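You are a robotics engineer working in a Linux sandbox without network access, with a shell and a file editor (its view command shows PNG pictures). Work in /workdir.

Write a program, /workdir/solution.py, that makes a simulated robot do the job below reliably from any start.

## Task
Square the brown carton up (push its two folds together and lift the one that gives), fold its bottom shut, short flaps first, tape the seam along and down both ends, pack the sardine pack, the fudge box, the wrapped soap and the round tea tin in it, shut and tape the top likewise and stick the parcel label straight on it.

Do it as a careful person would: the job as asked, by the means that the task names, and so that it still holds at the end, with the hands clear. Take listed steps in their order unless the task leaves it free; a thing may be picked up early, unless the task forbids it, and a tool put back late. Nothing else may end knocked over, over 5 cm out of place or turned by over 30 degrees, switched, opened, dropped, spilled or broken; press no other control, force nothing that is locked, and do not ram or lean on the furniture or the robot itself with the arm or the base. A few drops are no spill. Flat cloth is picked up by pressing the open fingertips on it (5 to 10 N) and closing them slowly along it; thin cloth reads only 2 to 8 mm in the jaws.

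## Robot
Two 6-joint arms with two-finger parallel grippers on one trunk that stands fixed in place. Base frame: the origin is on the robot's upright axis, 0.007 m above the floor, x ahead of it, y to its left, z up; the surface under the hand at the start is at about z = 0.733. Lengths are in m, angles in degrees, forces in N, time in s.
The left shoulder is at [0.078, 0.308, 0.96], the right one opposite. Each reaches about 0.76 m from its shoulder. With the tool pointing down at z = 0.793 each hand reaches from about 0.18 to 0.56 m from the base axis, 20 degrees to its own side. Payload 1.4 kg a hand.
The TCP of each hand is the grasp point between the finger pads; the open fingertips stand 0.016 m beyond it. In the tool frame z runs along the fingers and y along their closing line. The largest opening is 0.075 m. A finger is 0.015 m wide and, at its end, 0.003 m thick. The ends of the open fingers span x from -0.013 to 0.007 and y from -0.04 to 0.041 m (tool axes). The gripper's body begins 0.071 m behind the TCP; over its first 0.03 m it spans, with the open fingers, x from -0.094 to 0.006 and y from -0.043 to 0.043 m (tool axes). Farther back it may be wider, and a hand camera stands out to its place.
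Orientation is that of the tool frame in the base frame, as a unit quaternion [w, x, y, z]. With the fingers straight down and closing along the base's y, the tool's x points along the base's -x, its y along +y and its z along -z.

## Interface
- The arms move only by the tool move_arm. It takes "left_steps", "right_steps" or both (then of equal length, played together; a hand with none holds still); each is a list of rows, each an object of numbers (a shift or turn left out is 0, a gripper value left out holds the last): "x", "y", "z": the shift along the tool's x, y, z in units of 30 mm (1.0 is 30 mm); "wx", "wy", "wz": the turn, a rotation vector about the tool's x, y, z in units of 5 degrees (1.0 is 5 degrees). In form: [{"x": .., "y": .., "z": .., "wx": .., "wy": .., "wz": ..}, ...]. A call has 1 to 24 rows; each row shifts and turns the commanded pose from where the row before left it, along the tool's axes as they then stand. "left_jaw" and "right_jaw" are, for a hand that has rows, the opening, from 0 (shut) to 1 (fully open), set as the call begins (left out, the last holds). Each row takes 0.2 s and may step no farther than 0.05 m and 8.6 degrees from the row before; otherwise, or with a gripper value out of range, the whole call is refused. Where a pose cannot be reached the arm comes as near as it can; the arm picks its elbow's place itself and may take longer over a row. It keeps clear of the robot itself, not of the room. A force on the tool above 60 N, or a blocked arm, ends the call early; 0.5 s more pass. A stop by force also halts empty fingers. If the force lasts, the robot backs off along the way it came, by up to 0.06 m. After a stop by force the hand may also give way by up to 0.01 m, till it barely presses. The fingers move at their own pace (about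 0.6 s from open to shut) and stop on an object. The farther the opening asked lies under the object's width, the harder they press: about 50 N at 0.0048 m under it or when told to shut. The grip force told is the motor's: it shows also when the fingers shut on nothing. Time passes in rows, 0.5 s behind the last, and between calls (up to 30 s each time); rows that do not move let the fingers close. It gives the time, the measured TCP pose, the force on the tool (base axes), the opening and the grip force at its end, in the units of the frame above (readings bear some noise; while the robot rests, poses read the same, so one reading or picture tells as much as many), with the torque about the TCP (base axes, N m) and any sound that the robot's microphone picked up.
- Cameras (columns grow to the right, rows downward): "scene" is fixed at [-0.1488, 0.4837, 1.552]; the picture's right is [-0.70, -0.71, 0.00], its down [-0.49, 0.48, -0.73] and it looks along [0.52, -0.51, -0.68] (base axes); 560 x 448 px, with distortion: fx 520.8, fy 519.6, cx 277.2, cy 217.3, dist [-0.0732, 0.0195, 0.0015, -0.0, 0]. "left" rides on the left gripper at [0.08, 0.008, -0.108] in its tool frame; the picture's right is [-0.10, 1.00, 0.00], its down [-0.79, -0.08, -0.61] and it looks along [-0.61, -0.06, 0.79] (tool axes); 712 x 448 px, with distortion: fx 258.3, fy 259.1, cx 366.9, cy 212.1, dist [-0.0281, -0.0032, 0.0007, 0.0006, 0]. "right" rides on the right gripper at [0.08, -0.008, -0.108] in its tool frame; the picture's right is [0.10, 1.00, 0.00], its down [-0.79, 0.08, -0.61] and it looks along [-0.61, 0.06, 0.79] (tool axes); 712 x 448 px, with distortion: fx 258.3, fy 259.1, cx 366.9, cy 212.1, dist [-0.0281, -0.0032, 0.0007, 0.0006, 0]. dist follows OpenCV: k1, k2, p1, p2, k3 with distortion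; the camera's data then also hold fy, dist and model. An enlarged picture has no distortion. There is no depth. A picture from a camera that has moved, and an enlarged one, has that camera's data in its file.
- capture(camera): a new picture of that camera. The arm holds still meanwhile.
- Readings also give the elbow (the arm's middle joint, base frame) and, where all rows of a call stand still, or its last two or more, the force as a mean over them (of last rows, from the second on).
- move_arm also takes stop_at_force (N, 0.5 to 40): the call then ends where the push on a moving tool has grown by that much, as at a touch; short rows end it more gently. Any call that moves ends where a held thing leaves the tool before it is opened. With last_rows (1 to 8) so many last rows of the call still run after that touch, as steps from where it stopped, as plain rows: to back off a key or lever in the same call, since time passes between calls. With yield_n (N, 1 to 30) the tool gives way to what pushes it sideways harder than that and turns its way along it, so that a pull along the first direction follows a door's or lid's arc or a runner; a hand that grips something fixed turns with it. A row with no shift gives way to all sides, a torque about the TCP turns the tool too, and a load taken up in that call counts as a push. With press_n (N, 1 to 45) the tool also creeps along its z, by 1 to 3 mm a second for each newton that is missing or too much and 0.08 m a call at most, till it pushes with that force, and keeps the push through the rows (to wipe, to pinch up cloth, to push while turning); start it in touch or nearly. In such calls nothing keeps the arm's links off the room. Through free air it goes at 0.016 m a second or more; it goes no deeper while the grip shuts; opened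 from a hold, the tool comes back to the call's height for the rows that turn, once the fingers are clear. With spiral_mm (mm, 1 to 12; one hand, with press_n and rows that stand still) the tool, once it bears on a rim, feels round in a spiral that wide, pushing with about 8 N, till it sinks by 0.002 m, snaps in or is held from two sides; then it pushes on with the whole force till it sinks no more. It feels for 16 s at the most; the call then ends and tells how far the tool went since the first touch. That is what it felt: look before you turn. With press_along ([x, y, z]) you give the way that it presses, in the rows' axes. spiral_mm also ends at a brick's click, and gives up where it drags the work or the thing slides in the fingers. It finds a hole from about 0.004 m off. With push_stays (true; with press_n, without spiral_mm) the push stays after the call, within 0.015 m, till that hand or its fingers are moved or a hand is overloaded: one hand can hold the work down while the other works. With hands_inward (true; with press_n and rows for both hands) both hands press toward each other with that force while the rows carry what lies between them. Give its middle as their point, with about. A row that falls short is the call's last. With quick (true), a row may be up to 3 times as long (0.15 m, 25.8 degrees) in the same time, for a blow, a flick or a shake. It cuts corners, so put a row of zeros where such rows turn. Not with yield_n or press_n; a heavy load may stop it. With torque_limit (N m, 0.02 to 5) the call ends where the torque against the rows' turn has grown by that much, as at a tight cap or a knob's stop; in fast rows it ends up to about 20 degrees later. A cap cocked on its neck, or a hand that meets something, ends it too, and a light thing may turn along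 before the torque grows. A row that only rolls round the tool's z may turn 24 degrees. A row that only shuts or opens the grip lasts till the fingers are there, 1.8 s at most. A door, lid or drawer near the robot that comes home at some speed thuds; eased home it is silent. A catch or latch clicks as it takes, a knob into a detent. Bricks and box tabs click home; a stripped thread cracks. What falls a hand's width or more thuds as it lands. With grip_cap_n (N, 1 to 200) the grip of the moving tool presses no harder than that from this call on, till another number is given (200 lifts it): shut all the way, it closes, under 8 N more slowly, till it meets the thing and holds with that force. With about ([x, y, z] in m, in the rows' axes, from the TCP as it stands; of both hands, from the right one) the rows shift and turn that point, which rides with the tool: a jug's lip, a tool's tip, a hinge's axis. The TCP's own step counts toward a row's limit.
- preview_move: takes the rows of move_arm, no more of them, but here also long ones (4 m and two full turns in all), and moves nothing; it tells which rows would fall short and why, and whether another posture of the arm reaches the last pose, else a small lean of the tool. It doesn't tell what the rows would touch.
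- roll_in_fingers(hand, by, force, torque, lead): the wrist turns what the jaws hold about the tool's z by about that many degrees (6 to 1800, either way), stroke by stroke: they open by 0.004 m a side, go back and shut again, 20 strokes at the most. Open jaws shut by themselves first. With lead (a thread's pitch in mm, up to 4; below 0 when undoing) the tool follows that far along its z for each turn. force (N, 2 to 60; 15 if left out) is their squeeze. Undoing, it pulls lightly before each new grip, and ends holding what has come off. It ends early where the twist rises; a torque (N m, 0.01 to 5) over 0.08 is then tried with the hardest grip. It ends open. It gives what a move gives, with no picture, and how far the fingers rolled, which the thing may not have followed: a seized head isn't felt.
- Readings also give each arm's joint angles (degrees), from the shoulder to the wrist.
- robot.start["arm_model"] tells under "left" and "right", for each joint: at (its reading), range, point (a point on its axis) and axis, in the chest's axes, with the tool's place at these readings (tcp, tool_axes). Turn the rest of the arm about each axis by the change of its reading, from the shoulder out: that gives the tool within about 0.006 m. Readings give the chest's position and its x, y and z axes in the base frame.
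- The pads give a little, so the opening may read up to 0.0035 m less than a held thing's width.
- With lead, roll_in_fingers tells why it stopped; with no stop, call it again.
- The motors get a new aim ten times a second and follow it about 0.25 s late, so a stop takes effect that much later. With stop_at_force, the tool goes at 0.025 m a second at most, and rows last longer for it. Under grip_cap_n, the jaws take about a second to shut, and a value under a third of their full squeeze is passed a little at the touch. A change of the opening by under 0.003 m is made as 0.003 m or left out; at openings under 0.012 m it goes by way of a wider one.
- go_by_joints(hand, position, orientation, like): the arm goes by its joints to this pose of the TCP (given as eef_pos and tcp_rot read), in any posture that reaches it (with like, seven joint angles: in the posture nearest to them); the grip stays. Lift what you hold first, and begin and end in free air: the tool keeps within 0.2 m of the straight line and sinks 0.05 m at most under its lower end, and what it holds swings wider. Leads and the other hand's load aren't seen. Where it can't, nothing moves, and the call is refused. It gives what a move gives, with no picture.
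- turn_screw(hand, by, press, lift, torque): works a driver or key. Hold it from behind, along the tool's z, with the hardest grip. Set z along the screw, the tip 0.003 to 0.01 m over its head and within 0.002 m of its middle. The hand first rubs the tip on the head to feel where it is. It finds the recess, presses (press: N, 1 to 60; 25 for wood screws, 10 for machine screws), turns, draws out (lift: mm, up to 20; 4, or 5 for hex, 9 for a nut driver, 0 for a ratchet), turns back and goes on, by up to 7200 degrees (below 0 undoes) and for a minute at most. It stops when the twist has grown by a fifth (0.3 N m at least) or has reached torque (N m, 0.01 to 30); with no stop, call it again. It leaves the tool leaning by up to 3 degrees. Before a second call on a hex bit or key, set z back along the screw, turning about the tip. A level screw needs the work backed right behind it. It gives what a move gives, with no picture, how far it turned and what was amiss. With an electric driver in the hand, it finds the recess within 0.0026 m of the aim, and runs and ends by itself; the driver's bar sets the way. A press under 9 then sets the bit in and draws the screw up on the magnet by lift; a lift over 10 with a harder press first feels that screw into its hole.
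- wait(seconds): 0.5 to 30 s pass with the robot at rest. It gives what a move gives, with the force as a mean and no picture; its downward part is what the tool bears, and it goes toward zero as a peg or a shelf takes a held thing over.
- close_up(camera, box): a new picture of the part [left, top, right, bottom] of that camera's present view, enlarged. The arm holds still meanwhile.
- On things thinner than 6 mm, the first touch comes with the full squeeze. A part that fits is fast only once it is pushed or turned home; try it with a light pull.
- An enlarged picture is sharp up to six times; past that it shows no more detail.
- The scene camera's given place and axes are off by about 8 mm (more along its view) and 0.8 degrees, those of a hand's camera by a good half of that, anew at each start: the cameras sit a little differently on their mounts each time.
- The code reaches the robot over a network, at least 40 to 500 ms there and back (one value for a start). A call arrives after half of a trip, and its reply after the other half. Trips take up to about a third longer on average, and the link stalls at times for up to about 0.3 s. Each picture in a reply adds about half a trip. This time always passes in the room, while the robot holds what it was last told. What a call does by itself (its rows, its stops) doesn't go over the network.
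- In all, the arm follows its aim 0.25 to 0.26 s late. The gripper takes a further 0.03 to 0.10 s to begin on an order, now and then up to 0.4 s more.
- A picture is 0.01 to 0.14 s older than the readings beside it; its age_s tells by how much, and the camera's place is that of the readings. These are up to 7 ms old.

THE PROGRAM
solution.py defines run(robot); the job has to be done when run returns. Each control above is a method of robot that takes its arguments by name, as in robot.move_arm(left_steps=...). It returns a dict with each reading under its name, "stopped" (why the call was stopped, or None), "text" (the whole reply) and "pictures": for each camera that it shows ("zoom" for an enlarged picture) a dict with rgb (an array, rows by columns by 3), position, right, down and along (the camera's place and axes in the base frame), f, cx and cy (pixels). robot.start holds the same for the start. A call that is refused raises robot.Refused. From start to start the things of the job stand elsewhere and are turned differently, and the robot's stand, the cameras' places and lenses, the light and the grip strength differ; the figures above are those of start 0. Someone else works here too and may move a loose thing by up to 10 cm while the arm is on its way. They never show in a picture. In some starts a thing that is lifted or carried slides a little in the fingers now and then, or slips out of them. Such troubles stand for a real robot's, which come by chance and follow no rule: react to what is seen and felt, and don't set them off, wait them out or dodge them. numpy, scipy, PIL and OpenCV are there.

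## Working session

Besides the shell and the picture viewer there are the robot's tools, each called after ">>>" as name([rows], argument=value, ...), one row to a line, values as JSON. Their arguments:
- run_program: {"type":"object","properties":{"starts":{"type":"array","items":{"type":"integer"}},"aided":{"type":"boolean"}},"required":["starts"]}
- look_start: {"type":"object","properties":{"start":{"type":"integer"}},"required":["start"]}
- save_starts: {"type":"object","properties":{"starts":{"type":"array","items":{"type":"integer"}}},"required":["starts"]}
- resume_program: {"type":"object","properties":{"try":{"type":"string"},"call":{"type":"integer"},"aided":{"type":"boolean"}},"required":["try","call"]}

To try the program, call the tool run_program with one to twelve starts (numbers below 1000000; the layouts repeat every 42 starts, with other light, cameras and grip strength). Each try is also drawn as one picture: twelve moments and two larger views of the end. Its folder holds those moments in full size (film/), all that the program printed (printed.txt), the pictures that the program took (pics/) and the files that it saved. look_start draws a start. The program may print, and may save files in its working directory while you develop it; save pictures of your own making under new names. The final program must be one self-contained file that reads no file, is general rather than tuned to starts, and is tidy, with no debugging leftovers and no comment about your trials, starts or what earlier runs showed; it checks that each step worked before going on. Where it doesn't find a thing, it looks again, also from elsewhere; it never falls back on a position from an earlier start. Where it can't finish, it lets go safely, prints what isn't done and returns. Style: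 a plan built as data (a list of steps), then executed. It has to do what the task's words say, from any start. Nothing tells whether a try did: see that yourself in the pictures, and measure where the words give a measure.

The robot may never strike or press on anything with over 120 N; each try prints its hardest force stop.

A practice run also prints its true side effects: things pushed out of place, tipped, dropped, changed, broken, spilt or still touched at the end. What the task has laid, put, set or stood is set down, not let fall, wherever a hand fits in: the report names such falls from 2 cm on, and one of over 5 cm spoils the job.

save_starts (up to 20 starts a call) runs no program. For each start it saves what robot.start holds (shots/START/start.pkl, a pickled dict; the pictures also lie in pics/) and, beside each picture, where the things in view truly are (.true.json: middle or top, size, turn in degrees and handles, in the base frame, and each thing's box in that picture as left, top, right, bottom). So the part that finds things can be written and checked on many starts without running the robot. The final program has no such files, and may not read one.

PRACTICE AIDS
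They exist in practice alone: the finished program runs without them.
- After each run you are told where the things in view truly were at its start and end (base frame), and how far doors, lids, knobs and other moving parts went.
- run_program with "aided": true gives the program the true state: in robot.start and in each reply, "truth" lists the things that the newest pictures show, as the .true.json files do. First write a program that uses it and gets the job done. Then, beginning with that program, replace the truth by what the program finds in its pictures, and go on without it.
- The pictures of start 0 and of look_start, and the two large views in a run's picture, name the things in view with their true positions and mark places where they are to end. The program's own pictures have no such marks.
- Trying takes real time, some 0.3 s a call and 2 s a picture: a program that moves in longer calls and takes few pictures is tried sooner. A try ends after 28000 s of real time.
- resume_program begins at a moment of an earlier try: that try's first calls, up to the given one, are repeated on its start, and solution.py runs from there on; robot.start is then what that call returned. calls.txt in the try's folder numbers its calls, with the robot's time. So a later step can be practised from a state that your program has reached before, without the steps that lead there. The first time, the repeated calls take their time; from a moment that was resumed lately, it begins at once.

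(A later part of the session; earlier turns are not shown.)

View /workdir/v/a.png

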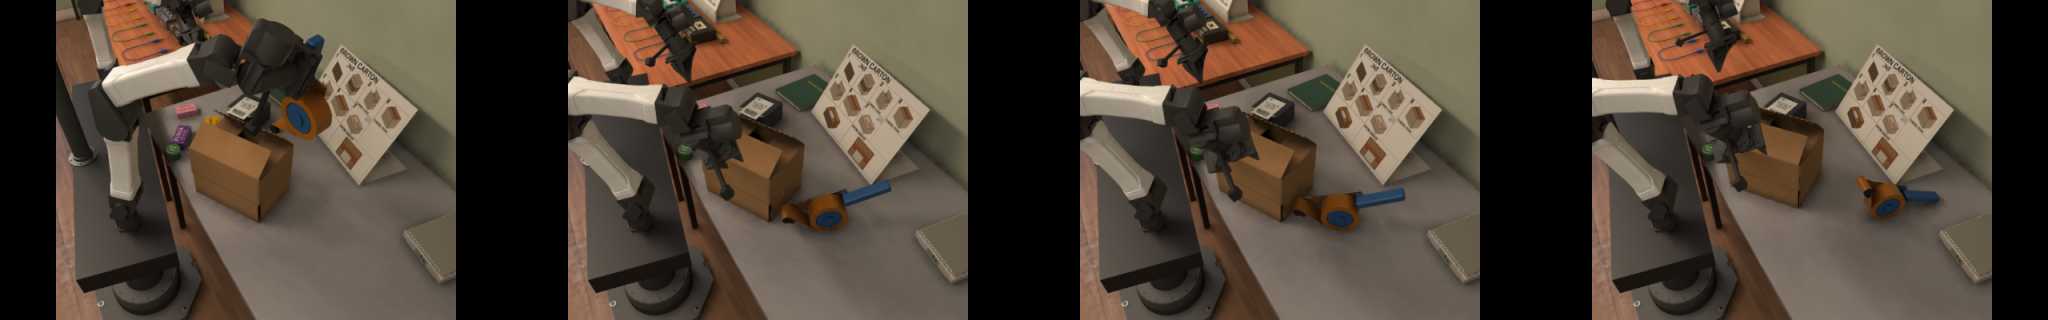

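>>> resume_program(try="092_start10", call=698, aided=true)

```text
start 10: the program crashed; ended at 1097 s after 26 calls; force stops 0; side effects: gift gun on the floor; picture: runs/105_start10/film.png
truly, at the start (base frame, m): brown carton middle [0.467, -0.163, 0.742], turned -55.0 degrees; sardine pack middle [0.395, 0.126, 0.755], turned 79.0 degrees; brown carton inside top [0.43, -0.188, 0.829], turned -55.0 degrees; fudge box middle [0.271, 0.103, 0.758], turned 62.0 degrees; wrapped soap middle [0.321, 0.257, 0.755], turned 180.0 degrees; round tea tin middle [0.405, 0.012, 0.761], turned 96.0 degrees; parcel label middle [0.517, 0.122, 0.816], turned -54.0 degrees; brown carton left bottom flap middle [0.373, -0.186, 0.749], turned to 0.0 degrees (shut 90.0, open 0.0); brown carton front bottom flap middle [0.39, -0.217, 0.742], turned to 0.0 degrees (shut 90.0, open 0.0); brown carton left wall middle [0.447, -0.134, 0.749], turned to 2.0 degrees (shut 90.0, open 0.0); brown carton left top flap middle [0.52, -0.082, 0.749], turned to 0.0 degrees (shut 90.0, open 0.0); brown carton front top flap middle [0.544, -0.109, 0.742], turned to 0.0 degrees (shut 90.0, open 0.0); brown carton back bottom flap middle [0.488, -0.356, 0.752], turned to 0.0 degrees (shut 90.0, open 0.0); brown carton back wall middle [0.565, -0.302, 0.752], turned to 178.0 degrees (shut 90.0, open 0.0); brown carton right bottom flap middle [0.511, -0.382, 0.745], turned to -0.0 degrees (shut 90.0, open 0.0); brown carton back top flap middle [0.641, -0.248, 0.752], turned to 0.0 degrees (shut 90.0, open 0.0)
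truly, at the end (base frame, m): brown carton middle [0.32, -0.232, 0.877], turned -57.0 degrees; sardine pack middle [0.395, 0.126, 0.755], turned 79.0 degrees; fudge box middle [0.271, 0.104, 0.758], turned 62.0 degrees; wrapped soap middle [0.321, 0.257, 0.755], turned 180.0 degrees; round tea tin middle [0.229, 0.031, 0.761], turned 146.0 degrees; parcel label middle [0.517, 0.122, 0.816], turned -54.0 degrees; brown carton front bottom flap middle [0.348, -0.213, 0.954], turned to 52.3 degrees (shut 90.0, open 0.0); brown carton right bottom flap middle [0.438, -0.252, 0.925], turned to 88.5 degrees (shut 90.0, open 0.0); brown carton right wall middle [0.461, -0.289, 0.877], turned to 88.1 degrees (shut 90.0, open 0.0); brown carton left bottom flap middle [0.35, -0.121, 0.925], turned to 88.8 degrees (shut 90.0, open 0.0); brown carton back bottom flap middle [0.444, -0.157, 0.96], turned to 41.5 degrees (shut 90.0, open 0.0); brown carton front top flap middle [0.32, -0.231, 0.783], turned to 0.9 degrees (shut 90.0, open 0.0); brown carton right top flap middle [0.46, -0.289, 0.787], turned to -0.1 degrees (shut 90.0, open 0.0); brown carton left wall middle [0.327, -0.085, 0.877], turned to 88.1 degrees (shut 90.0, open 0.0); brown carton back wall middle [0.468, -0.141, 0.877], turned to 91.9 degrees (shut 90.0, open 0.0); brown carton left top flap middle [0.328, -0.085, 0.787], turned to 0.5 degrees (shut 90.0, open 0.0)
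truly, parts that move: brown carton left bottom flap turns from 90 (shut) to 0 (open) degrees: 0 at the start, 0 to 88.8 on the way, 88.8 at the end; brown carton front bottom flap turns from 90 (shut) to 0 (open) degrees: 0 at the start, 0 to 53.1 on the way, 52.3 at the end; brown carton left wall turns from 90 (shut) to 0 (open) degrees: 2 at the start, 2 to 88.1 on the way, 88.1 at the end; brown carton left top flap turns from 90 (shut) to 0 (open) degrees: 0 at the start, 0 to 0.5 on the way, 0.5 at the end; brown carton front top flap turns from 90 (shut) to 0 (open) degrees: 0 at the start, 0 to 0.9 on the way, 0.9 at the end; brown carton back bottom flap turns from 90 (shut) to 0 (open) degrees: 0 at the start, 0 to 41.5 on the way, 41.5 at the end; brown carton back wall turns from 90 (shut) to 0 (open) degrees: 178 at the start, 91.9 to 178 on the way, 91.9 at the end; brown carton right bottom flap turns from 90 (shut) to 0 (open) degrees: -0 at the start, -0 to 88.5 on the way, 88.5 at the end
Traceback (most recent call last):
  File "solution.py", line 10, in run
    j.reply=robot.start; j.wariness=0; [j.regain(s) for s in SIDES]; j.recover(); j.find_gun()
                                                                                  ~~~~~~~~~~^^
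  File "/workdir/p/gunner.py", line 31, in find_gun
    self.things["tape gun"] = self.hunt("tape gun")
                              ~~~~~~~~~^^^^^^^^^^^^
  File "/workdir/p/survey.py", line 137, in hunt
    raise Failed(f"the {name} is nowhere in sight")
rig.Failed: the tape gun is nowhere in sight
```

```bash
cd /workdir; grep -v "seen\|strain" runs/105_start10/log.txt | cut -c1-200
```

```text
637 begin 19:16:19 (/workdir/runs/092_start10/ck0637.pkl 223)
705   HEARD (thud, thud)
```

```bash
cd /workdir; cat p/gunner.py; echo ------; cat solution.py; ls runs | tail -8
```

```text
from turner import *

# ---------------------------------------------------------------- handling the tape gun

# The gun may be hung up by either end: where the jaws go and how thick it is there, and how far along its x the other end lies from that.
GUN_ENDS = ((np.array([-0.265, 0.031, 0]), 0.022, 0.278), (np.zeros(3), 0.026, -0.293))


def gun_grips(for_taping):
    """Tool poses on the gun's handle, and what each costs. For taping, the hand's camera has to be over the roll."""
    tilt, ahead = (grid(range(14, 30, 3), [1]) if for_taping else grid(range(-5, 36, 5), (1, -1))).T
    return pose(-0.004 * Z, rot(Y, -tilt) @ axes(-Z, ahead[:, None] * X)), ((tilt - 20) / (9 if for_taping else 40)) ** 2


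def hung_from(guns, end, way, steep, tilt, twist=0):
    """Tool poses that hold an end of lying guns and have raised it by an angle about the other end. The jaws close along the guns' y, one way round or the other."""
    place, _, length = end
    ahead = guns[..., :3, 0] * [1, 1, 0]
    point = (guns @ pose(place))[..., :3, 3] + (1 - math.cos(math.radians(steep))) * (length * ahead - 0.029 * Z) + abs(length) * math.sin(math.radians(steep)) * Z
    return pose(point, rot(Z, twist) @ axes(-Z, y=way * guns[..., :3, 1]) @ rot(Y, tilt)) @ pose(-0.008 * Z)


class Gunner(Turner):
    """Moves the tape gun with the right hand, also from wherever it has fallen."""

    @property
    def gun(self):
        return self.things["tape gun"]

    def find_gun(self):
        self.things["tape gun"] = self.hunt("tape gun")

    def gun_amiss(self):
        """How far the gun lies from its place, and by how much it is turned."""
        return gap(*(gun.pose @ pose(GUN_MIDDLE) for gun in (self.gun, self.home["tape gun"])))

    def gun_places(self, steps):
        """Level frames for the gun, shifted and turned about its roll from where it belongs, and what each costs for lack of room."""
        gun = self.home["tape gun"]
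        roll = apply(gun.pose, ROLL)
        places = pose(roll + steps * [1, 1, 0], rot(Z, steps[:, 2])) @ pose(-roll)
        return places @ gun.pose @ GUN_HOLD, self.crowding(places, shape("tape gun", gun), self.solids("tape gun"), 0.03, 0.03)

    def gun_cost(self, errand):
        """What it costs to take the gun by its handle for an errand. That is of no use if it lies on its wrong side."""
        return self.pick_plan("right", errand)[0] if self.gun.pose[2, 2] > 0 else np.inf

    def stopovers(self, errand):
        """Poses for the gun from which the hand can take it to the errand's goals, and what each costs."""
        places, costs = self.gun_places(grid(np.arange(-0.24, 0.04, 0.03), np.arange(-0.09, 0.2, 0.03), range(-135, 76, 15)))
        places, costs = places[costs < costs.min() + FAIR], costs[costs < costs.min() + FAIR]
        taking, placing = ([self.rate("right", [Stage(frames @ grip, 0.03, self.solids("tape gun"))], stay=0) for grip in errand.grips[2::3]]
                           for frames in (places, errand.goals))
        costs += 0.5 * np.min(taking + np.min(placing, 1, keepdims=True), 0)
        return places[costs < costs.min() + FAIR] @ inv(GUN_HOLD), costs[costs < costs.min() + FAIR]

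    def hanging_plan(self, guns, costs, end, way):
        """The best ways to take the gun by an end, to raise it till it hangs, and to lay it down at one of these poses."""
        others, parts = self.solids("tape gun"), shape("tape gun", self.gun)
        tilt, lean, twist = grid(range(-60, 61, 10), range(-30, 31, 10), (0, -15, 15)).T
        poses = hung_from(self.gun.pose, end, way, 0, tilt, twist) @ turn(X, lean)
        pick = self.choose("right", [Stage(pose(0.06 * Z) @ poses @ pose(-0.02 * Z), 0.06, others + parts), Stage(poses, end[1], others + parts[:-2])],
                           (tilt / 60) ** 2 + np.abs(lean) / 10 + np.abs(twist) / 15)
        along, aside, twist, tilt = grid((-0.2, 0.1, 0.4, 0.7), (-0.4, -0.2, 0, 0.2, 0.4), range(-60, 61, 20), range(-60, 61, 15)).T
        poses = pose(end[2] * np.c_[along, aside] @ self.gun.pose[:3, :2].T + abs(end[2]) * Z) @ hung_from(self.gun.pose, end, way, 0, tilt, twist)
        near = np.min([distance(poses[:, None, :3, 3] - np.outer([0.1, 0.18, 0.26], Z), solid).min(1) for solid in others], 0)
        stages = [Stage(pick.poses[0], end[1], ())] + [Stage(P, end[1], others) for P in (pose(0.05 * Z) @ blend(pick.poses[1], poses, 0.4), poses)]
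        hang = self.choose("right", stages, (tilt / 60) ** 2 + (twist / 70) ** 2 + 4 * aside ** 2 + np.maximum(0, 3 - near / 0.03) ** 2, 0)
        n, first, last = grid(range(len(guns)), range(-40, 41, 20), range(-40, 41, 20)).astype(int).T
        stages = [Stage(pose(up * Z) @ hung_from(guns[n], end, way, steep, last + (first - last) * steep / 90), end[1], others)
                  for steep, up in ((90, 0.035), (90, 0), (65, 0), (35, 0), (6, 0), (0, 0))]
        lay = self.choose("right", stages, costs[n] + (first / 60) ** 2 + (last / 60) ** 2, 0)
        return np.linalg.norm([pick.cost, hang.cost, lay.cost]), pick, hang, lay, end[1], Thing(guns[n[lay.index]])

    def hang_gun(self, errand):
        """Lift the gun by one end, so lightly held that it swivels till it hangs, and lay it down on its proper side."""
        gun, stopovers = self.gun, self.stopovers(errand)
        cost, pick, hang, lay, width, laid = cheapest(self.hanging_plan(*stopovers, end, way) for end in GUN_ENDS for way in (1, -1))
        log("   hang", width, why(pick, hang, lay), mm(pick.poses[1][:3, 3]), mm(hang.poses[2][:3, 3]), mm(lay.poses[[0, -1], :3, 3]))  #D
        self.make_way(hang)
        self.come_to([pick._replace(cost=cost)], [0.06])
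        if not self.close_look("right", "tape gun"):
            return
        self.seize("right", "tape gun", self.gun.pose @ inv(gun.pose) @ pick.poses[1], width, 16)
        balls = [(*(depth * -P[2, :3]), 0.05) for P in (hang.poses[2], lay.poses[0]) for depth in (0.11, 0.18, 0.24)]
        self.load["right"] = Load(np.array(balls), 0.8 * GUN_WEIGHT)
        self.move({"right": hang.poses[1:]}, 0.07, rest=5)
        self.look(); log("   hung", mm(self.opening("right")), mm(self.lag("right")), self.effort("right").round())  #D
        self.go("right", lay.poses[0], but=["tape gun"])
        self.move({"right": lay.poses[1]}, GENTLY)
        self.look(); log("   stood", mm(self.opening("right")), mm(self.lag("right")), self.effort("right").round())  #D
        self.load["right"] = Load(weight=0.3 * GUN_WEIGHT)
        self.move({"right": lay.poses[2:-1]}, 0.07)
        self.move({"right": lay.poses[-1]}, GENTLY)
        self.look(); log("   laid", mm(self.opening("right")), mm(self.lag("right")), self.effort("right").round())  #D
        self.release("right", width + 0.015)
        self.things["tape gun"] = laid
        self.move({"right": self.drawn_back("right", lay.poses[-1], 0.1)}, 0.08, grip_cap_n=200)

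    def move_gun(self, errand):
        """Lay the gun at one of the errand's goals: by its handle if that can be done, else by hanging it up."""
        if self.gun_cost(errand) < 2 * FAIR:
            self.put(self.take(errand, ["right"]), errand)
        else:
            self.hang_gun(errand)
        self.close_look("right", "tape gun")

    def take_gun(self, errand):
        """Take the gun for an errand. If the wrist cannot do so where it lies, lay it more handily first."""
        for most in (FAIR, DOABLE, DOABLE):
            if self.gun_cost(errand) < most:
                break
            steps = grid(np.arange(-0.12, 0.05, 0.02), np.arange(0, 0.13, 0.02), range(-10, 51, 10))
            goals, costs = self.gun_places(steps)
            costs += self.rate("right", [Stage(goals @ errand.grips[errand.prefer.argmin()], OPEN, self.solids("tape gun"))], stay=0)
            costs += np.linalg.norm(steps / [0.15, 0.15, 90], axis=1)
            best = np.argsort(costs)[:20]
            self.move_gun(Errand("tape gun", *gun_grips(False), goals[best], costs[best] - costs.min()))
        self.take(errand, ["right"])

    def return_gun(self, attempt):
        """Lay the gun back where it belongs; by way of another grip, if the wrist cannot do so with this one."""
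        steps = grid(np.arange(-0.12, 0.05, 0.01), np.arange(-0.02, 0.13, 0.01), range(-15, 51, 5))
        goals, costs = self.gun_places(steps)
        amiss = np.linalg.norm(steps / [0.028, 0.028, 17], axis=1)
        near = Errand("tape gun", *gun_grips(False), goals, costs - costs.min() + np.minimum(amiss, 1) ** 2 + 2 * (amiss > 1) + 0.1 * amiss)
        if self.load["right"].name:
            self.check_held("right")
            self.put("right", near)
            self.close_look("right", "tape gun")
        for again in (True, True, False):
            far, turned = self.gun_amiss()
            log("   gun is off by", mm(far), turned)  #D
            if far < 0.035 and turned < 21:
                return
            if again:
                self.move_gun(near._replace(goals=goals[amiss < 1], costs=amiss[amiss < 1] ** 2))
        raise Failed("the tape gun is not back in its place")
------
import os; os.environ['OPENBLAS_NUM_THREADS']='1'
import sys; sys.path.insert(0,'/workdir/p')
from job import *
import harness
def tell(j,tag):
    j.shoot('scene'); t=harness.H.T['blue tape gun']; c=np.array(t['centre']); h=np.array(t['handles'][0]); H=inv(j.hand('right'))
    log(tag,'w',mm(j.opening('right')),j.reply['right_gripper_force'],'z',mm(j.point('right')[2]-j.table),'tilt',t['tilt'],'foot',mm(t['foot_top_z'][0]-j.table),'centre in hand',mm(apply(H,c)),'r',mm(np.linalg.norm(apply(H,c)-[0,0,.008])),'handle',mm(apply(H,h)),'F',j.effort('right').round())
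def run(robot):
    harness.H.ck='/workdir/runs/092_start10/ck0637.pkl'; j,i=harness.begin(Job,robot); harness.H.n=698
    j.reply=robot.start; j.wariness=0; [j.regain(s) for s in SIDES]; j.recover(); j.find_gun()
    steps = grid(np.arange(-0.02, 0.03, 0.01), np.arange(-0.02, 0.03, 0.01), range(-15, 16, 5)); E=Errand('tape gun',*gun_grips(False),*j.gun_places(steps))
    for force,deep in ((200,.008),(35,.008)):
      try:
        gun=j.gun
        cost,pick,hang,lay,width,laid=cheapest(j.hanging_plan(*j.stopovers(E),GUN_ENDS[1],w) for w in (1,-1))
        j.come_to([pick],[.06]); j.close_look('right','tape gun')
        j.seize('right','tape gun',pose(-deep*Z)@j.gun.pose@inv(gun.pose)@pick.poses[1],width,force); tell(j,'grip %d'%force)
        j.load['right']=Load(weight=3); P=j.hand('right'); log('tool z',P[:3,2],hang.poses[2][:3,2])
        W=[*blend(P,hang.poses[1],np.linspace(0,1,5)[1:]),*blend(hang.poses[1],hang.poses[2],np.linspace(0,1,5)[1:])]
        for T in W: j.move({'right':T},.06); tell(j,'up')
        j.look()
        for T in W[-2::-2]+[P]: j.move({'right':T},.06); tell(j,'down')
        j.release('right',.05)
      except Failed as e: log('FAILED',e)
      j.load['right']=Load(); j.recover(); j.find_gun()
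099_start61
099_start86
100_start47
101_start47
102_start10
103_start10
104_start10
105_start10
```

```bash
cd /workdir; cat p/mover.py; echo ------; cat p/job.py
```

```text
from handler import *

# ---------------------------------------------------------------- picking and placing the goods

SQUEEZE = {"sardine pack": 13, "fudge box": 6, "wrapped soap": 11, "tea tin": 13, "tape gun": 200}

# Where the jaws take the gun's handle, in the gun's frame.
GUN_HOLD = pose([-0.186, 0.031, 0])

# A thing to be moved: the grips that will do and the level frames where it may end, each with their costs;
# the height to come down from; and the solids that hem the hand in there, which has to be put up with.
Errand = namedtuple("Errand", "name grips prefer goals costs rise fence", defaults=(None, None, 0.06, []))


def level_frames(name, thing):
    """Frames where a thing is held, with z up and y along a way in which the jaws may close on it; and its half sizes in them."""
    if name == "tape gun":
        return (thing.pose @ GUN_HOLD)[None], np.array([0.06, 0.011, 0.029])
    solid = shape(name, thing)[0]
    up = int(np.abs(solid.pose[2, :3]).argmax())
    across, along = sorted(set(range(3)) - {up}, key=lambda k: solid.half[k])
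    yaws = np.arange(0, 360, 20) if solid.sides > 4 and up == 2 else heading(solid.pose[:3, along]) + np.array([0, 180])
    return pose(solid.pose[:3, 3], rot(Z, yaws)), solid.half[[along, across, up]]


def grips_on(half):
    """Tool poses in the level frame of a thing with these half sizes, and what each costs."""
    tilt, off = grid(range(-48, 49, 6), (0, -0.25, 0.25) if half[0] > 0.03 else [0]).T
    turns = rot(Y, 180 + tilt)
    height = np.maximum(half[2] - 0.022, 0.005 - half[2] + 0.008 * np.abs(turns[:, 2]).sum(1))
    return tip_at(np.outer(off * half[0], X) + np.outer(height, Z) + 0.008 * turns[:, :, 2], turns), (tilt / 45) ** 2 + np.abs(off)


class Mover(Handler):
    """Moves the goods from place to place."""

    def close_look(self, side, name):
        """Find a thing afresh in a hand's camera and the scene's. Gives whether it lies about where it was."""
        thing = self.things[name]
        views = self.look((side, "scene"), corners(shape(name, thing)).mean(0) + 0.15 * grid((-1, 1), (-1, 1), [0]))
        seen = self.find_near(name, views)
        peek("seen", self, name, views, seen)  #D
        if seen.score < SEEN:
            self.things[name] = self.hunt(name)
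            return False
        slip = offset(views[0].eye, seen.fit.eyes[0])
        near = apply(views[0].eye @ inv(nudge(0.6 * slip)) @ inv(views[0].eye), seen.thing.pose[:3, 3])
        self.things[name] = seen.thing._replace(pose=pose(np.r_[near[:2], seen.thing.pose[2, 3]], seen.thing.pose[:3, :3]))
        return astray(name, thing, seen.thing) < 0.012

    def pick_plan(self, side, errand):
        """The best way for a hand to take a thing so that it can also put it at one of the goals, if there are any.

        The hand may lean to the side, but not for a frail thing, which would be wedged and crushed."""
        name, grips, prefer = errand[:3]
        frames, half = level_frames(name, self.things[name])
        if errand.goals is not None:
            pairs = (errand.goals @ grips[:, None]).reshape(-1, 4, 4)
            placing = self.rate(side, self.put_stages(errand, pairs, 2 * half[1]), np.add.outer(prefer, errand.costs).ravel(), 0, 3)
            prefer = np.minimum(placing.reshape(len(grips), -1).min(1), 99) - bool(errand.fence) * min(placing.min(), DOABLE)
        lean, twist = grid((0, -9, 9) if SQUEEZE[name] > 8 else [0], (0, -8, 8) if name == "tape gun" else [0]).T
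        leans = pose(np.outer(0.0006 * np.abs(lean), Z), rot(Z, twist) @ rot(X, lean))
        poses = ((frames @ leans[:, None]).reshape(-1, 4, 4) @ grips[:, None]).reshape(-1, 4, 4)
        prefer = np.add.outer(prefer, np.repeat(np.abs(lean) / 6 + np.abs(twist) / 10, len(frames))).ravel()
        opening = min(OPEN, 2 * half[1] + 0.024)
        choice = self.choose(side, [Stage(pose(0.045 * Z) @ poses @ pose(-0.025 * Z), opening, self.solids()), Stage(poses, opening, self.solids(name))], prefer)
        return choice.cost, choice, grips[choice.index // (len(leans) * len(frames))], frames[choice.index % len(frames)], opening

    def put_stages(self, errand, poses, width):
        return [Stage(pose(up * Z) @ poses, width + 0.008, errand.fence or self.solids(errand.name)) for up in (errand.rise, errand.rise / 2, 0)]

    def push_free(self, name):
        """Push a good that the jaws cannot get round to where there is more room. Gives whether that could be done."""
        solids, ways = shape(name, self.things[name]), rot(Z, np.arange(0, 360, 20)) @ X

        def plan(n):
            line = [*solids[0].pose[:2, 3], self.table + 0.013] - np.outer(np.arange(0, 0.09, 0.002), ways[n])
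            behind = tip_at(line[(distance(line, solids[0]) > 0.014).argmax()], ANY_TURN)
            stages = [Stage(pose(0.02 * Z) @ behind @ pose(-0.03 * Z), 0, self.solids()), Stage(behind, 0, self.solids()),
                      Stage(pose(0.064 * ways[n]) @ behind, 0, self.solids(name))]
            choice = cheapest(self.choose(side, stages, 1 + ANY_TURN[:, 2, 2]) for side in SIDES)
            return choice.cost, choice

        choice = cheapest_of(self.crowding(pose(0.05 * ways), solids, self.solids(name), 0.055, 0.03), plan, 8)[1]
        log("   push", name, why(choice), mm(choice.poses[2][:3, 3] - choice.poses[1][:3, 3]))  #D
        if choice.cost > 1.5 * FAIR:
            return False
        self.make_way(choice)
        self.come_to([choice])
        self.creep({choice.side: choice.poses[1]}, 0.004, 2, 4, speed=0.04)
        self.move({choice.side: choice.poses[2]}, GENTLY)
        self.move({choice.side: self.drawn_back(choice.side, choice.poses[2], 0.07)}, 0.06)
        self.close_look(choice.side, name)
        return True

    def seize(self, side, name, goal, width, squeeze):
        """Lower the open jaws round a thing, and close them on it."""
        self.creep({side: pose(0.034 * Z) @ goal}, 0.002, 2, speed=0.08)
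        self.creep({side: goal}, 0.003, 3, 4, speed=0.035)
        if np.linalg.norm(self.lag(side) / [0.016, 0.016, 0.008]) > 1:
            log("   lag", mm(self.lag(side)), self.effort(side).round(), mm(self.point(side) - self.table * Z))  #D
            raise Failed(f"the fingers met something on their way to the {name}")
        if abs(self.grip(side, 0, squeeze) - width) > 0.011:
            raise Failed(f"the jaws missed the {name}")
        log("   gripped", name, mm(self.opening(side)), mm(width), self.reply[side + "_gripper_force"])  #D

    def take(self, errand, sides=SIDES):
        """Pick a thing up with the hand that is best for the errand. Gives that hand."""
        name = errand.name
        for left in range(5)[::-1]:
            cost, choice, grip, frame, opening = cheapest(self.pick_plan(side, errand) for side in sides)
            log("   pick", name, why(choice))  #D
            if cost > 1.5 * FAIR and sides == SIDES and left > 2 and self.push_free(name):
                continue
            side = choice.side
            self.make_way(choice)
            self.come_to([choice], [opening])
            if self.close_look(side, name):
                break
        else:
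            raise Failed(f"the {name} does not stay where it was seen")
        frames, half = level_frames(name, self.things[name])
        found = frames[gap(frames, frame)[1].argmin()]
        goal = found @ inv(frame) @ choice.poses[1]
        self.seize(side, name, goal, 2 * half[1], SQUEEZE[name])
        self.hold(side, name, self.things[name]._replace(pose=inv(found @ grip) @ self.things[name].pose), grip)
        self.move({side: self.drawn_back(side, goal, 0.07)}, 0.06)
        log("   lifted", mm(self.opening(side)), self.reply[side + "_gripper_force"])  #D
        self.check_held(side)
        return side

    def put_plan(self, side, errand):
        return self.choose(side, self.put_stages(errand, errand.goals @ self.load[side].grip, self.opening(side)), errand.costs)

    def put(self, side, errand):
        """Set what the hand holds down at the best of the errand's goals."""
        choice, width = self.put_plan(side, errand), self.opening(side)
        log("   put", errand.name, why(choice), mm(errand.goals[choice.index][:3, 3]))  #D
        self.make_way(choice)
        self.come_to([choice], [None])
        for up in (*np.linspace(errand.rise, 0.016, int(errand.rise / 0.035) + 1)[1:], 0):
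            if up:
                self.creep({side: pose(up * Z) @ choice.poses[2]}, 0.003, 2, 4, {side: Z}, speed=0.06)
            else:
                self.move({side: choice.poses[2]}, GENTLY, push={side: -2.5 * Z})
            log("     down", mm(up), mm(self.lag(side)), self.effort(side).round())  #D
            if self.lag(side)[2] < (-0.008 if up else -0.015) - 0.0015 * self.load[side].weight or self.opening(side) < 0.012:
                self.move({side: choice.poses[0]}, 0.08)
                raise Failed(f"the {errand.name} did not get down to its place")
        self.release(side, width + 0.011)
        self.creep({side: choice.poses[1::-1]}, 0.012, 3, 6, speed=0.08, grip_cap_n=200)

    def free_spots(self, name, thing, keep_off=(), handy=1.0, but=None):
        """Level frames for a thing on the table, the best first, and what each costs for lack of room and for being unhandy for the right arm."""
        half = level_frames(name, thing)[1]
        x, y, yaw = grid(np.arange(0.2, 0.6, 0.025), np.arange(-0.6, 0.45, 0.025), range(0, 180, 45)).T
        spots = pose(np.c_[x, y, np.full(len(x), self.table + half[2])], rot(Z, yaw))
        left, right = (np.hypot(x - SHOULDER[side][0], y - SHOULDER[side][1]) for side in SIDES)
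        own = left if thing.pose[1, 3] > -0.1 else right
        cost = self.crowding(spots, [Solid(pose(), half)], self.solids(name, but) + list(keep_off), 0.055, 0.01) + 2 * np.hypot(x - thing.pose[0, 3], y - thing.pose[1, 3])
        cost += handy * np.clip((right - 0.42) / 0.04, 0, 1.5) ** 2 + (np.maximum(0, np.abs(own - 0.34) - 0.1) / 0.03) ** 2 + (np.maximum(0, 0.28 - x) / 0.03) ** 2
        best = np.argsort(cost)[:200]
        spots = np.array([spots[best], spots[best] @ turn(Z, 180)])
        taking = self.rate("right", [Stage(spots @ pose((0.025 - half[2]) * Z, rot(Y, 162)), OPEN, self.solids(name, but, *["carton"] * lying(self.carton)))], stay=0)
        cost = cost[best] + handy * np.minimum(taking.reshape(2, -1).min(0) / FAIR, 1)
        best = np.argsort(cost)[:30]
        return np.concatenate(spots[:, best]), np.tile(cost[best], 2)

    def setting_down(self, name, thing, keep_off=(), handy=1.0):
        """The errand of setting a good on a free spot."""
        spots, costs = self.free_spots(name, thing, keep_off, handy)
        return Errand(name, *grips_on(level_frames(name, thing)[1]), spots, costs - costs[0])

    def shift_aside(self, name, keep_off=(), handy=1.0):
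        errand = self.setting_down(name, self.things[name], keep_off, handy)
        if keep_off and gap(errand.goals[0], self.things[name].pose)[0] < 0.012:
            return
        side = self.take(errand)
        self.put(side, errand)
        self.close_look(side, name)
        self.step_back()

    def make_room(self, zone, *keep_off):
        """Move the goods that reach into a solid out of it."""
        for name in GOODS:
            balls = balls_round(shape(name, self.things[name]), pose())
            if (distance(balls[:, :3], zone) < balls[:, 3]).any():
                self.shift_aside(name, [solid._replace(half=np.subtract(solid.half, 0.02)) for solid in (zone, *keep_off)])
------
from labeller import *

# ---------------------------------------------------------------- the plan

# A step also counts as failed if things lie so oddly that a reckoning has no answer.
MISHAPS = Failed, ArithmeticError, LookupError, TypeError, ValueError


class Job(Labeller):
    """Carries out the steps, and gets over mishaps."""

    def carefully(self, action, *arguments):
        """Do something that may fail without ending the job."""
        try:
            action(*arguments)
        except MISHAPS as failure:
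            print(f"  And {failure}.")
            log("  AND" if isinstance(failure, Failed) else "CRASH", failure)  #D

    def set_down(self):
        """If the hands carry the carton, lower it onto the table."""
        carriers = [side for side in SIDES if self.load[side].weight and not self.load[side].name]
        if carriers:
            landed = resting(self.carton, self.table)
            down, self.things["carton"] = landed.pose @ inv(self.carton.pose), landed
            self.load.update({side: Load() for side in carriers})
            self.move({side: down @ self.hand(side) for side in carriers}, 0.04, push=self.push)

    def draw_back(self, side):
        """Let go of all but what the hand is meant to carry, and raise it a little."""
        load = self.load[side] = self.load[side]._replace(point=TIP)
        if load.name in SQUEEZE and self.opening(side) < 0.012:
            fallen = stances(load.name, self.table)[0]._replace(form=load.thing.form)
            self.things[load.name] = fallen._replace(pose=ground(self.hand(side) @ load.thing.pose, 0) @ fallen.pose)
            self.load[side] = Load()
        self.ease(side)
        if not load.name and 0.001 < self.opening(side) < 0.07:
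            self.grip(side, max(0.04, self.opening(side) + 0.015))
        self.move({side: self.drawn_back(side, self.hand(side), 0.05)}, 0.08)

    def recover(self):
        """After a mishap: free both hands, take them away, and see how the carton stands and where a fallen gun lies."""
        self.carefully(self.wait, 2)
        fallen = self.load["right"].weight and self.load["right"].name in ("tape gun", None) and self.opening("right") < 0.012
        self.carefully(self.set_down)
        for side in sorted(SIDES, key=lambda side: not self.load[side].name):
            self.carefully(self.draw_back, side)
        if self.home:
            for side in SIDES + SIDES[:1]:
                self.carefully(self.step_back, side)
            self.carefully(self.find_carton)
        if fallen:
            self.carefully(self.find_gun)

    def put_away(self, side):
        """Set down what the hand still holds."""
        load = self.load[side]
        if load.name == "tape gun":
            self.return_gun(0)
        elif load.name == "label":
            self.lay_label(0)
        elif load.name:
            self.check_held(side)
            load = self.load[side]
            good = load.thing._replace(pose=ground(self.hand(side), self.table) @ load.grip @ load.thing.pose)
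            self.put(side, self.setting_down(load.name, good))
        self.step_back(side)

    def carry_out(self, plan):
        """Gives the steps that could not be done."""
        n, failures = 0, [0] * len(plan)
        n = peek("start") or 0  #D
        while n < len(plan) and max(failures) < TRIES:
            step = plan[n]
            try:
                self.review()
                for side in SIDES:
                    if self.load[side].name in GOODS:
                        self.put_away(side)
                step.action(self, failures[n], *step.arguments)
                self.wariness *= not failures[n]
                n += 1
                if peek("checkpoint", self, n, step.action.__name__): return []  #D
            except MISHAPS as failure:
                print(f"Could not {step.what}: {failure}.")
                if peek("failed", self, n, step.action.__name__, failure): return []  #D
                failures[n] += 1
                self.recover()
                n -= step.back * (failures[n] < TRIES)
        for side in SIDES if self.home else ():
            self.carefully(self.put_away, side)
        return plan[n:]


# A step is passed over if its result holds already. When it fails, the work goes on so many steps further back.
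Step = namedtuple("Step", "what action arguments back", defaults=((), 0))
TRIES = 6

PLAN = [
    Step("find the things", Job.calibrate),
    Step("lay the flat carton handy", Job.lay_handy),
    Step("open the carton and stand it up", Job.open_up, back=1),
    Step("square the carton", Job.square, back=1),
    Step("crease the short bottom flaps", Job.crease_short, ["bottom"]),
    Step("fold the short bottom flaps", Job.fold_short, ["bottom"], back=1),
    Step("fold the long bottom flaps", Job.fold_long, ["bottom"], back=1),
    Step("set the carton handy for taping", Job.set_for_taping, ["bottom"], back=1),
    Step("tape the bottom", Job.tape, ["bottom"], back=1),
    Step("put the tape gun back", Job.return_gun),
    Step("turn the carton over", Job.turn_over),
    *[Step(f"pack the {name}", Job.pack, [name]) for name in GOODS],
    Step("set the carton handy for folding", Job.set_handy),
    Step("crease the short top flaps", Job.crease_short, ["top"], back=1),
    Step("fold the short top flaps", Job.fold_short, ["top"], back=2),
    Step("fold the long top flaps", Job.fold_long, ["top"], back=3),
    Step("set the carton handy for taping", Job.set_for_taping, ["top"], back=1),
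    Step("tape the top", Job.tape, ["top"], back=1),
    Step("put the tape gun back", Job.return_gun),
    Step("take the label", Job.take_label),
    Step("lay the label on the carton", Job.lay_label, back=1),
    Step("press the label down", Job.press_label),
]


def run(robot):
    left = Job(robot).carry_out(PLAN)
    print("Not done: " + "; ".join(step.what for step in left) + "." if left else "The parcel is packed, taped and labelled.")
```

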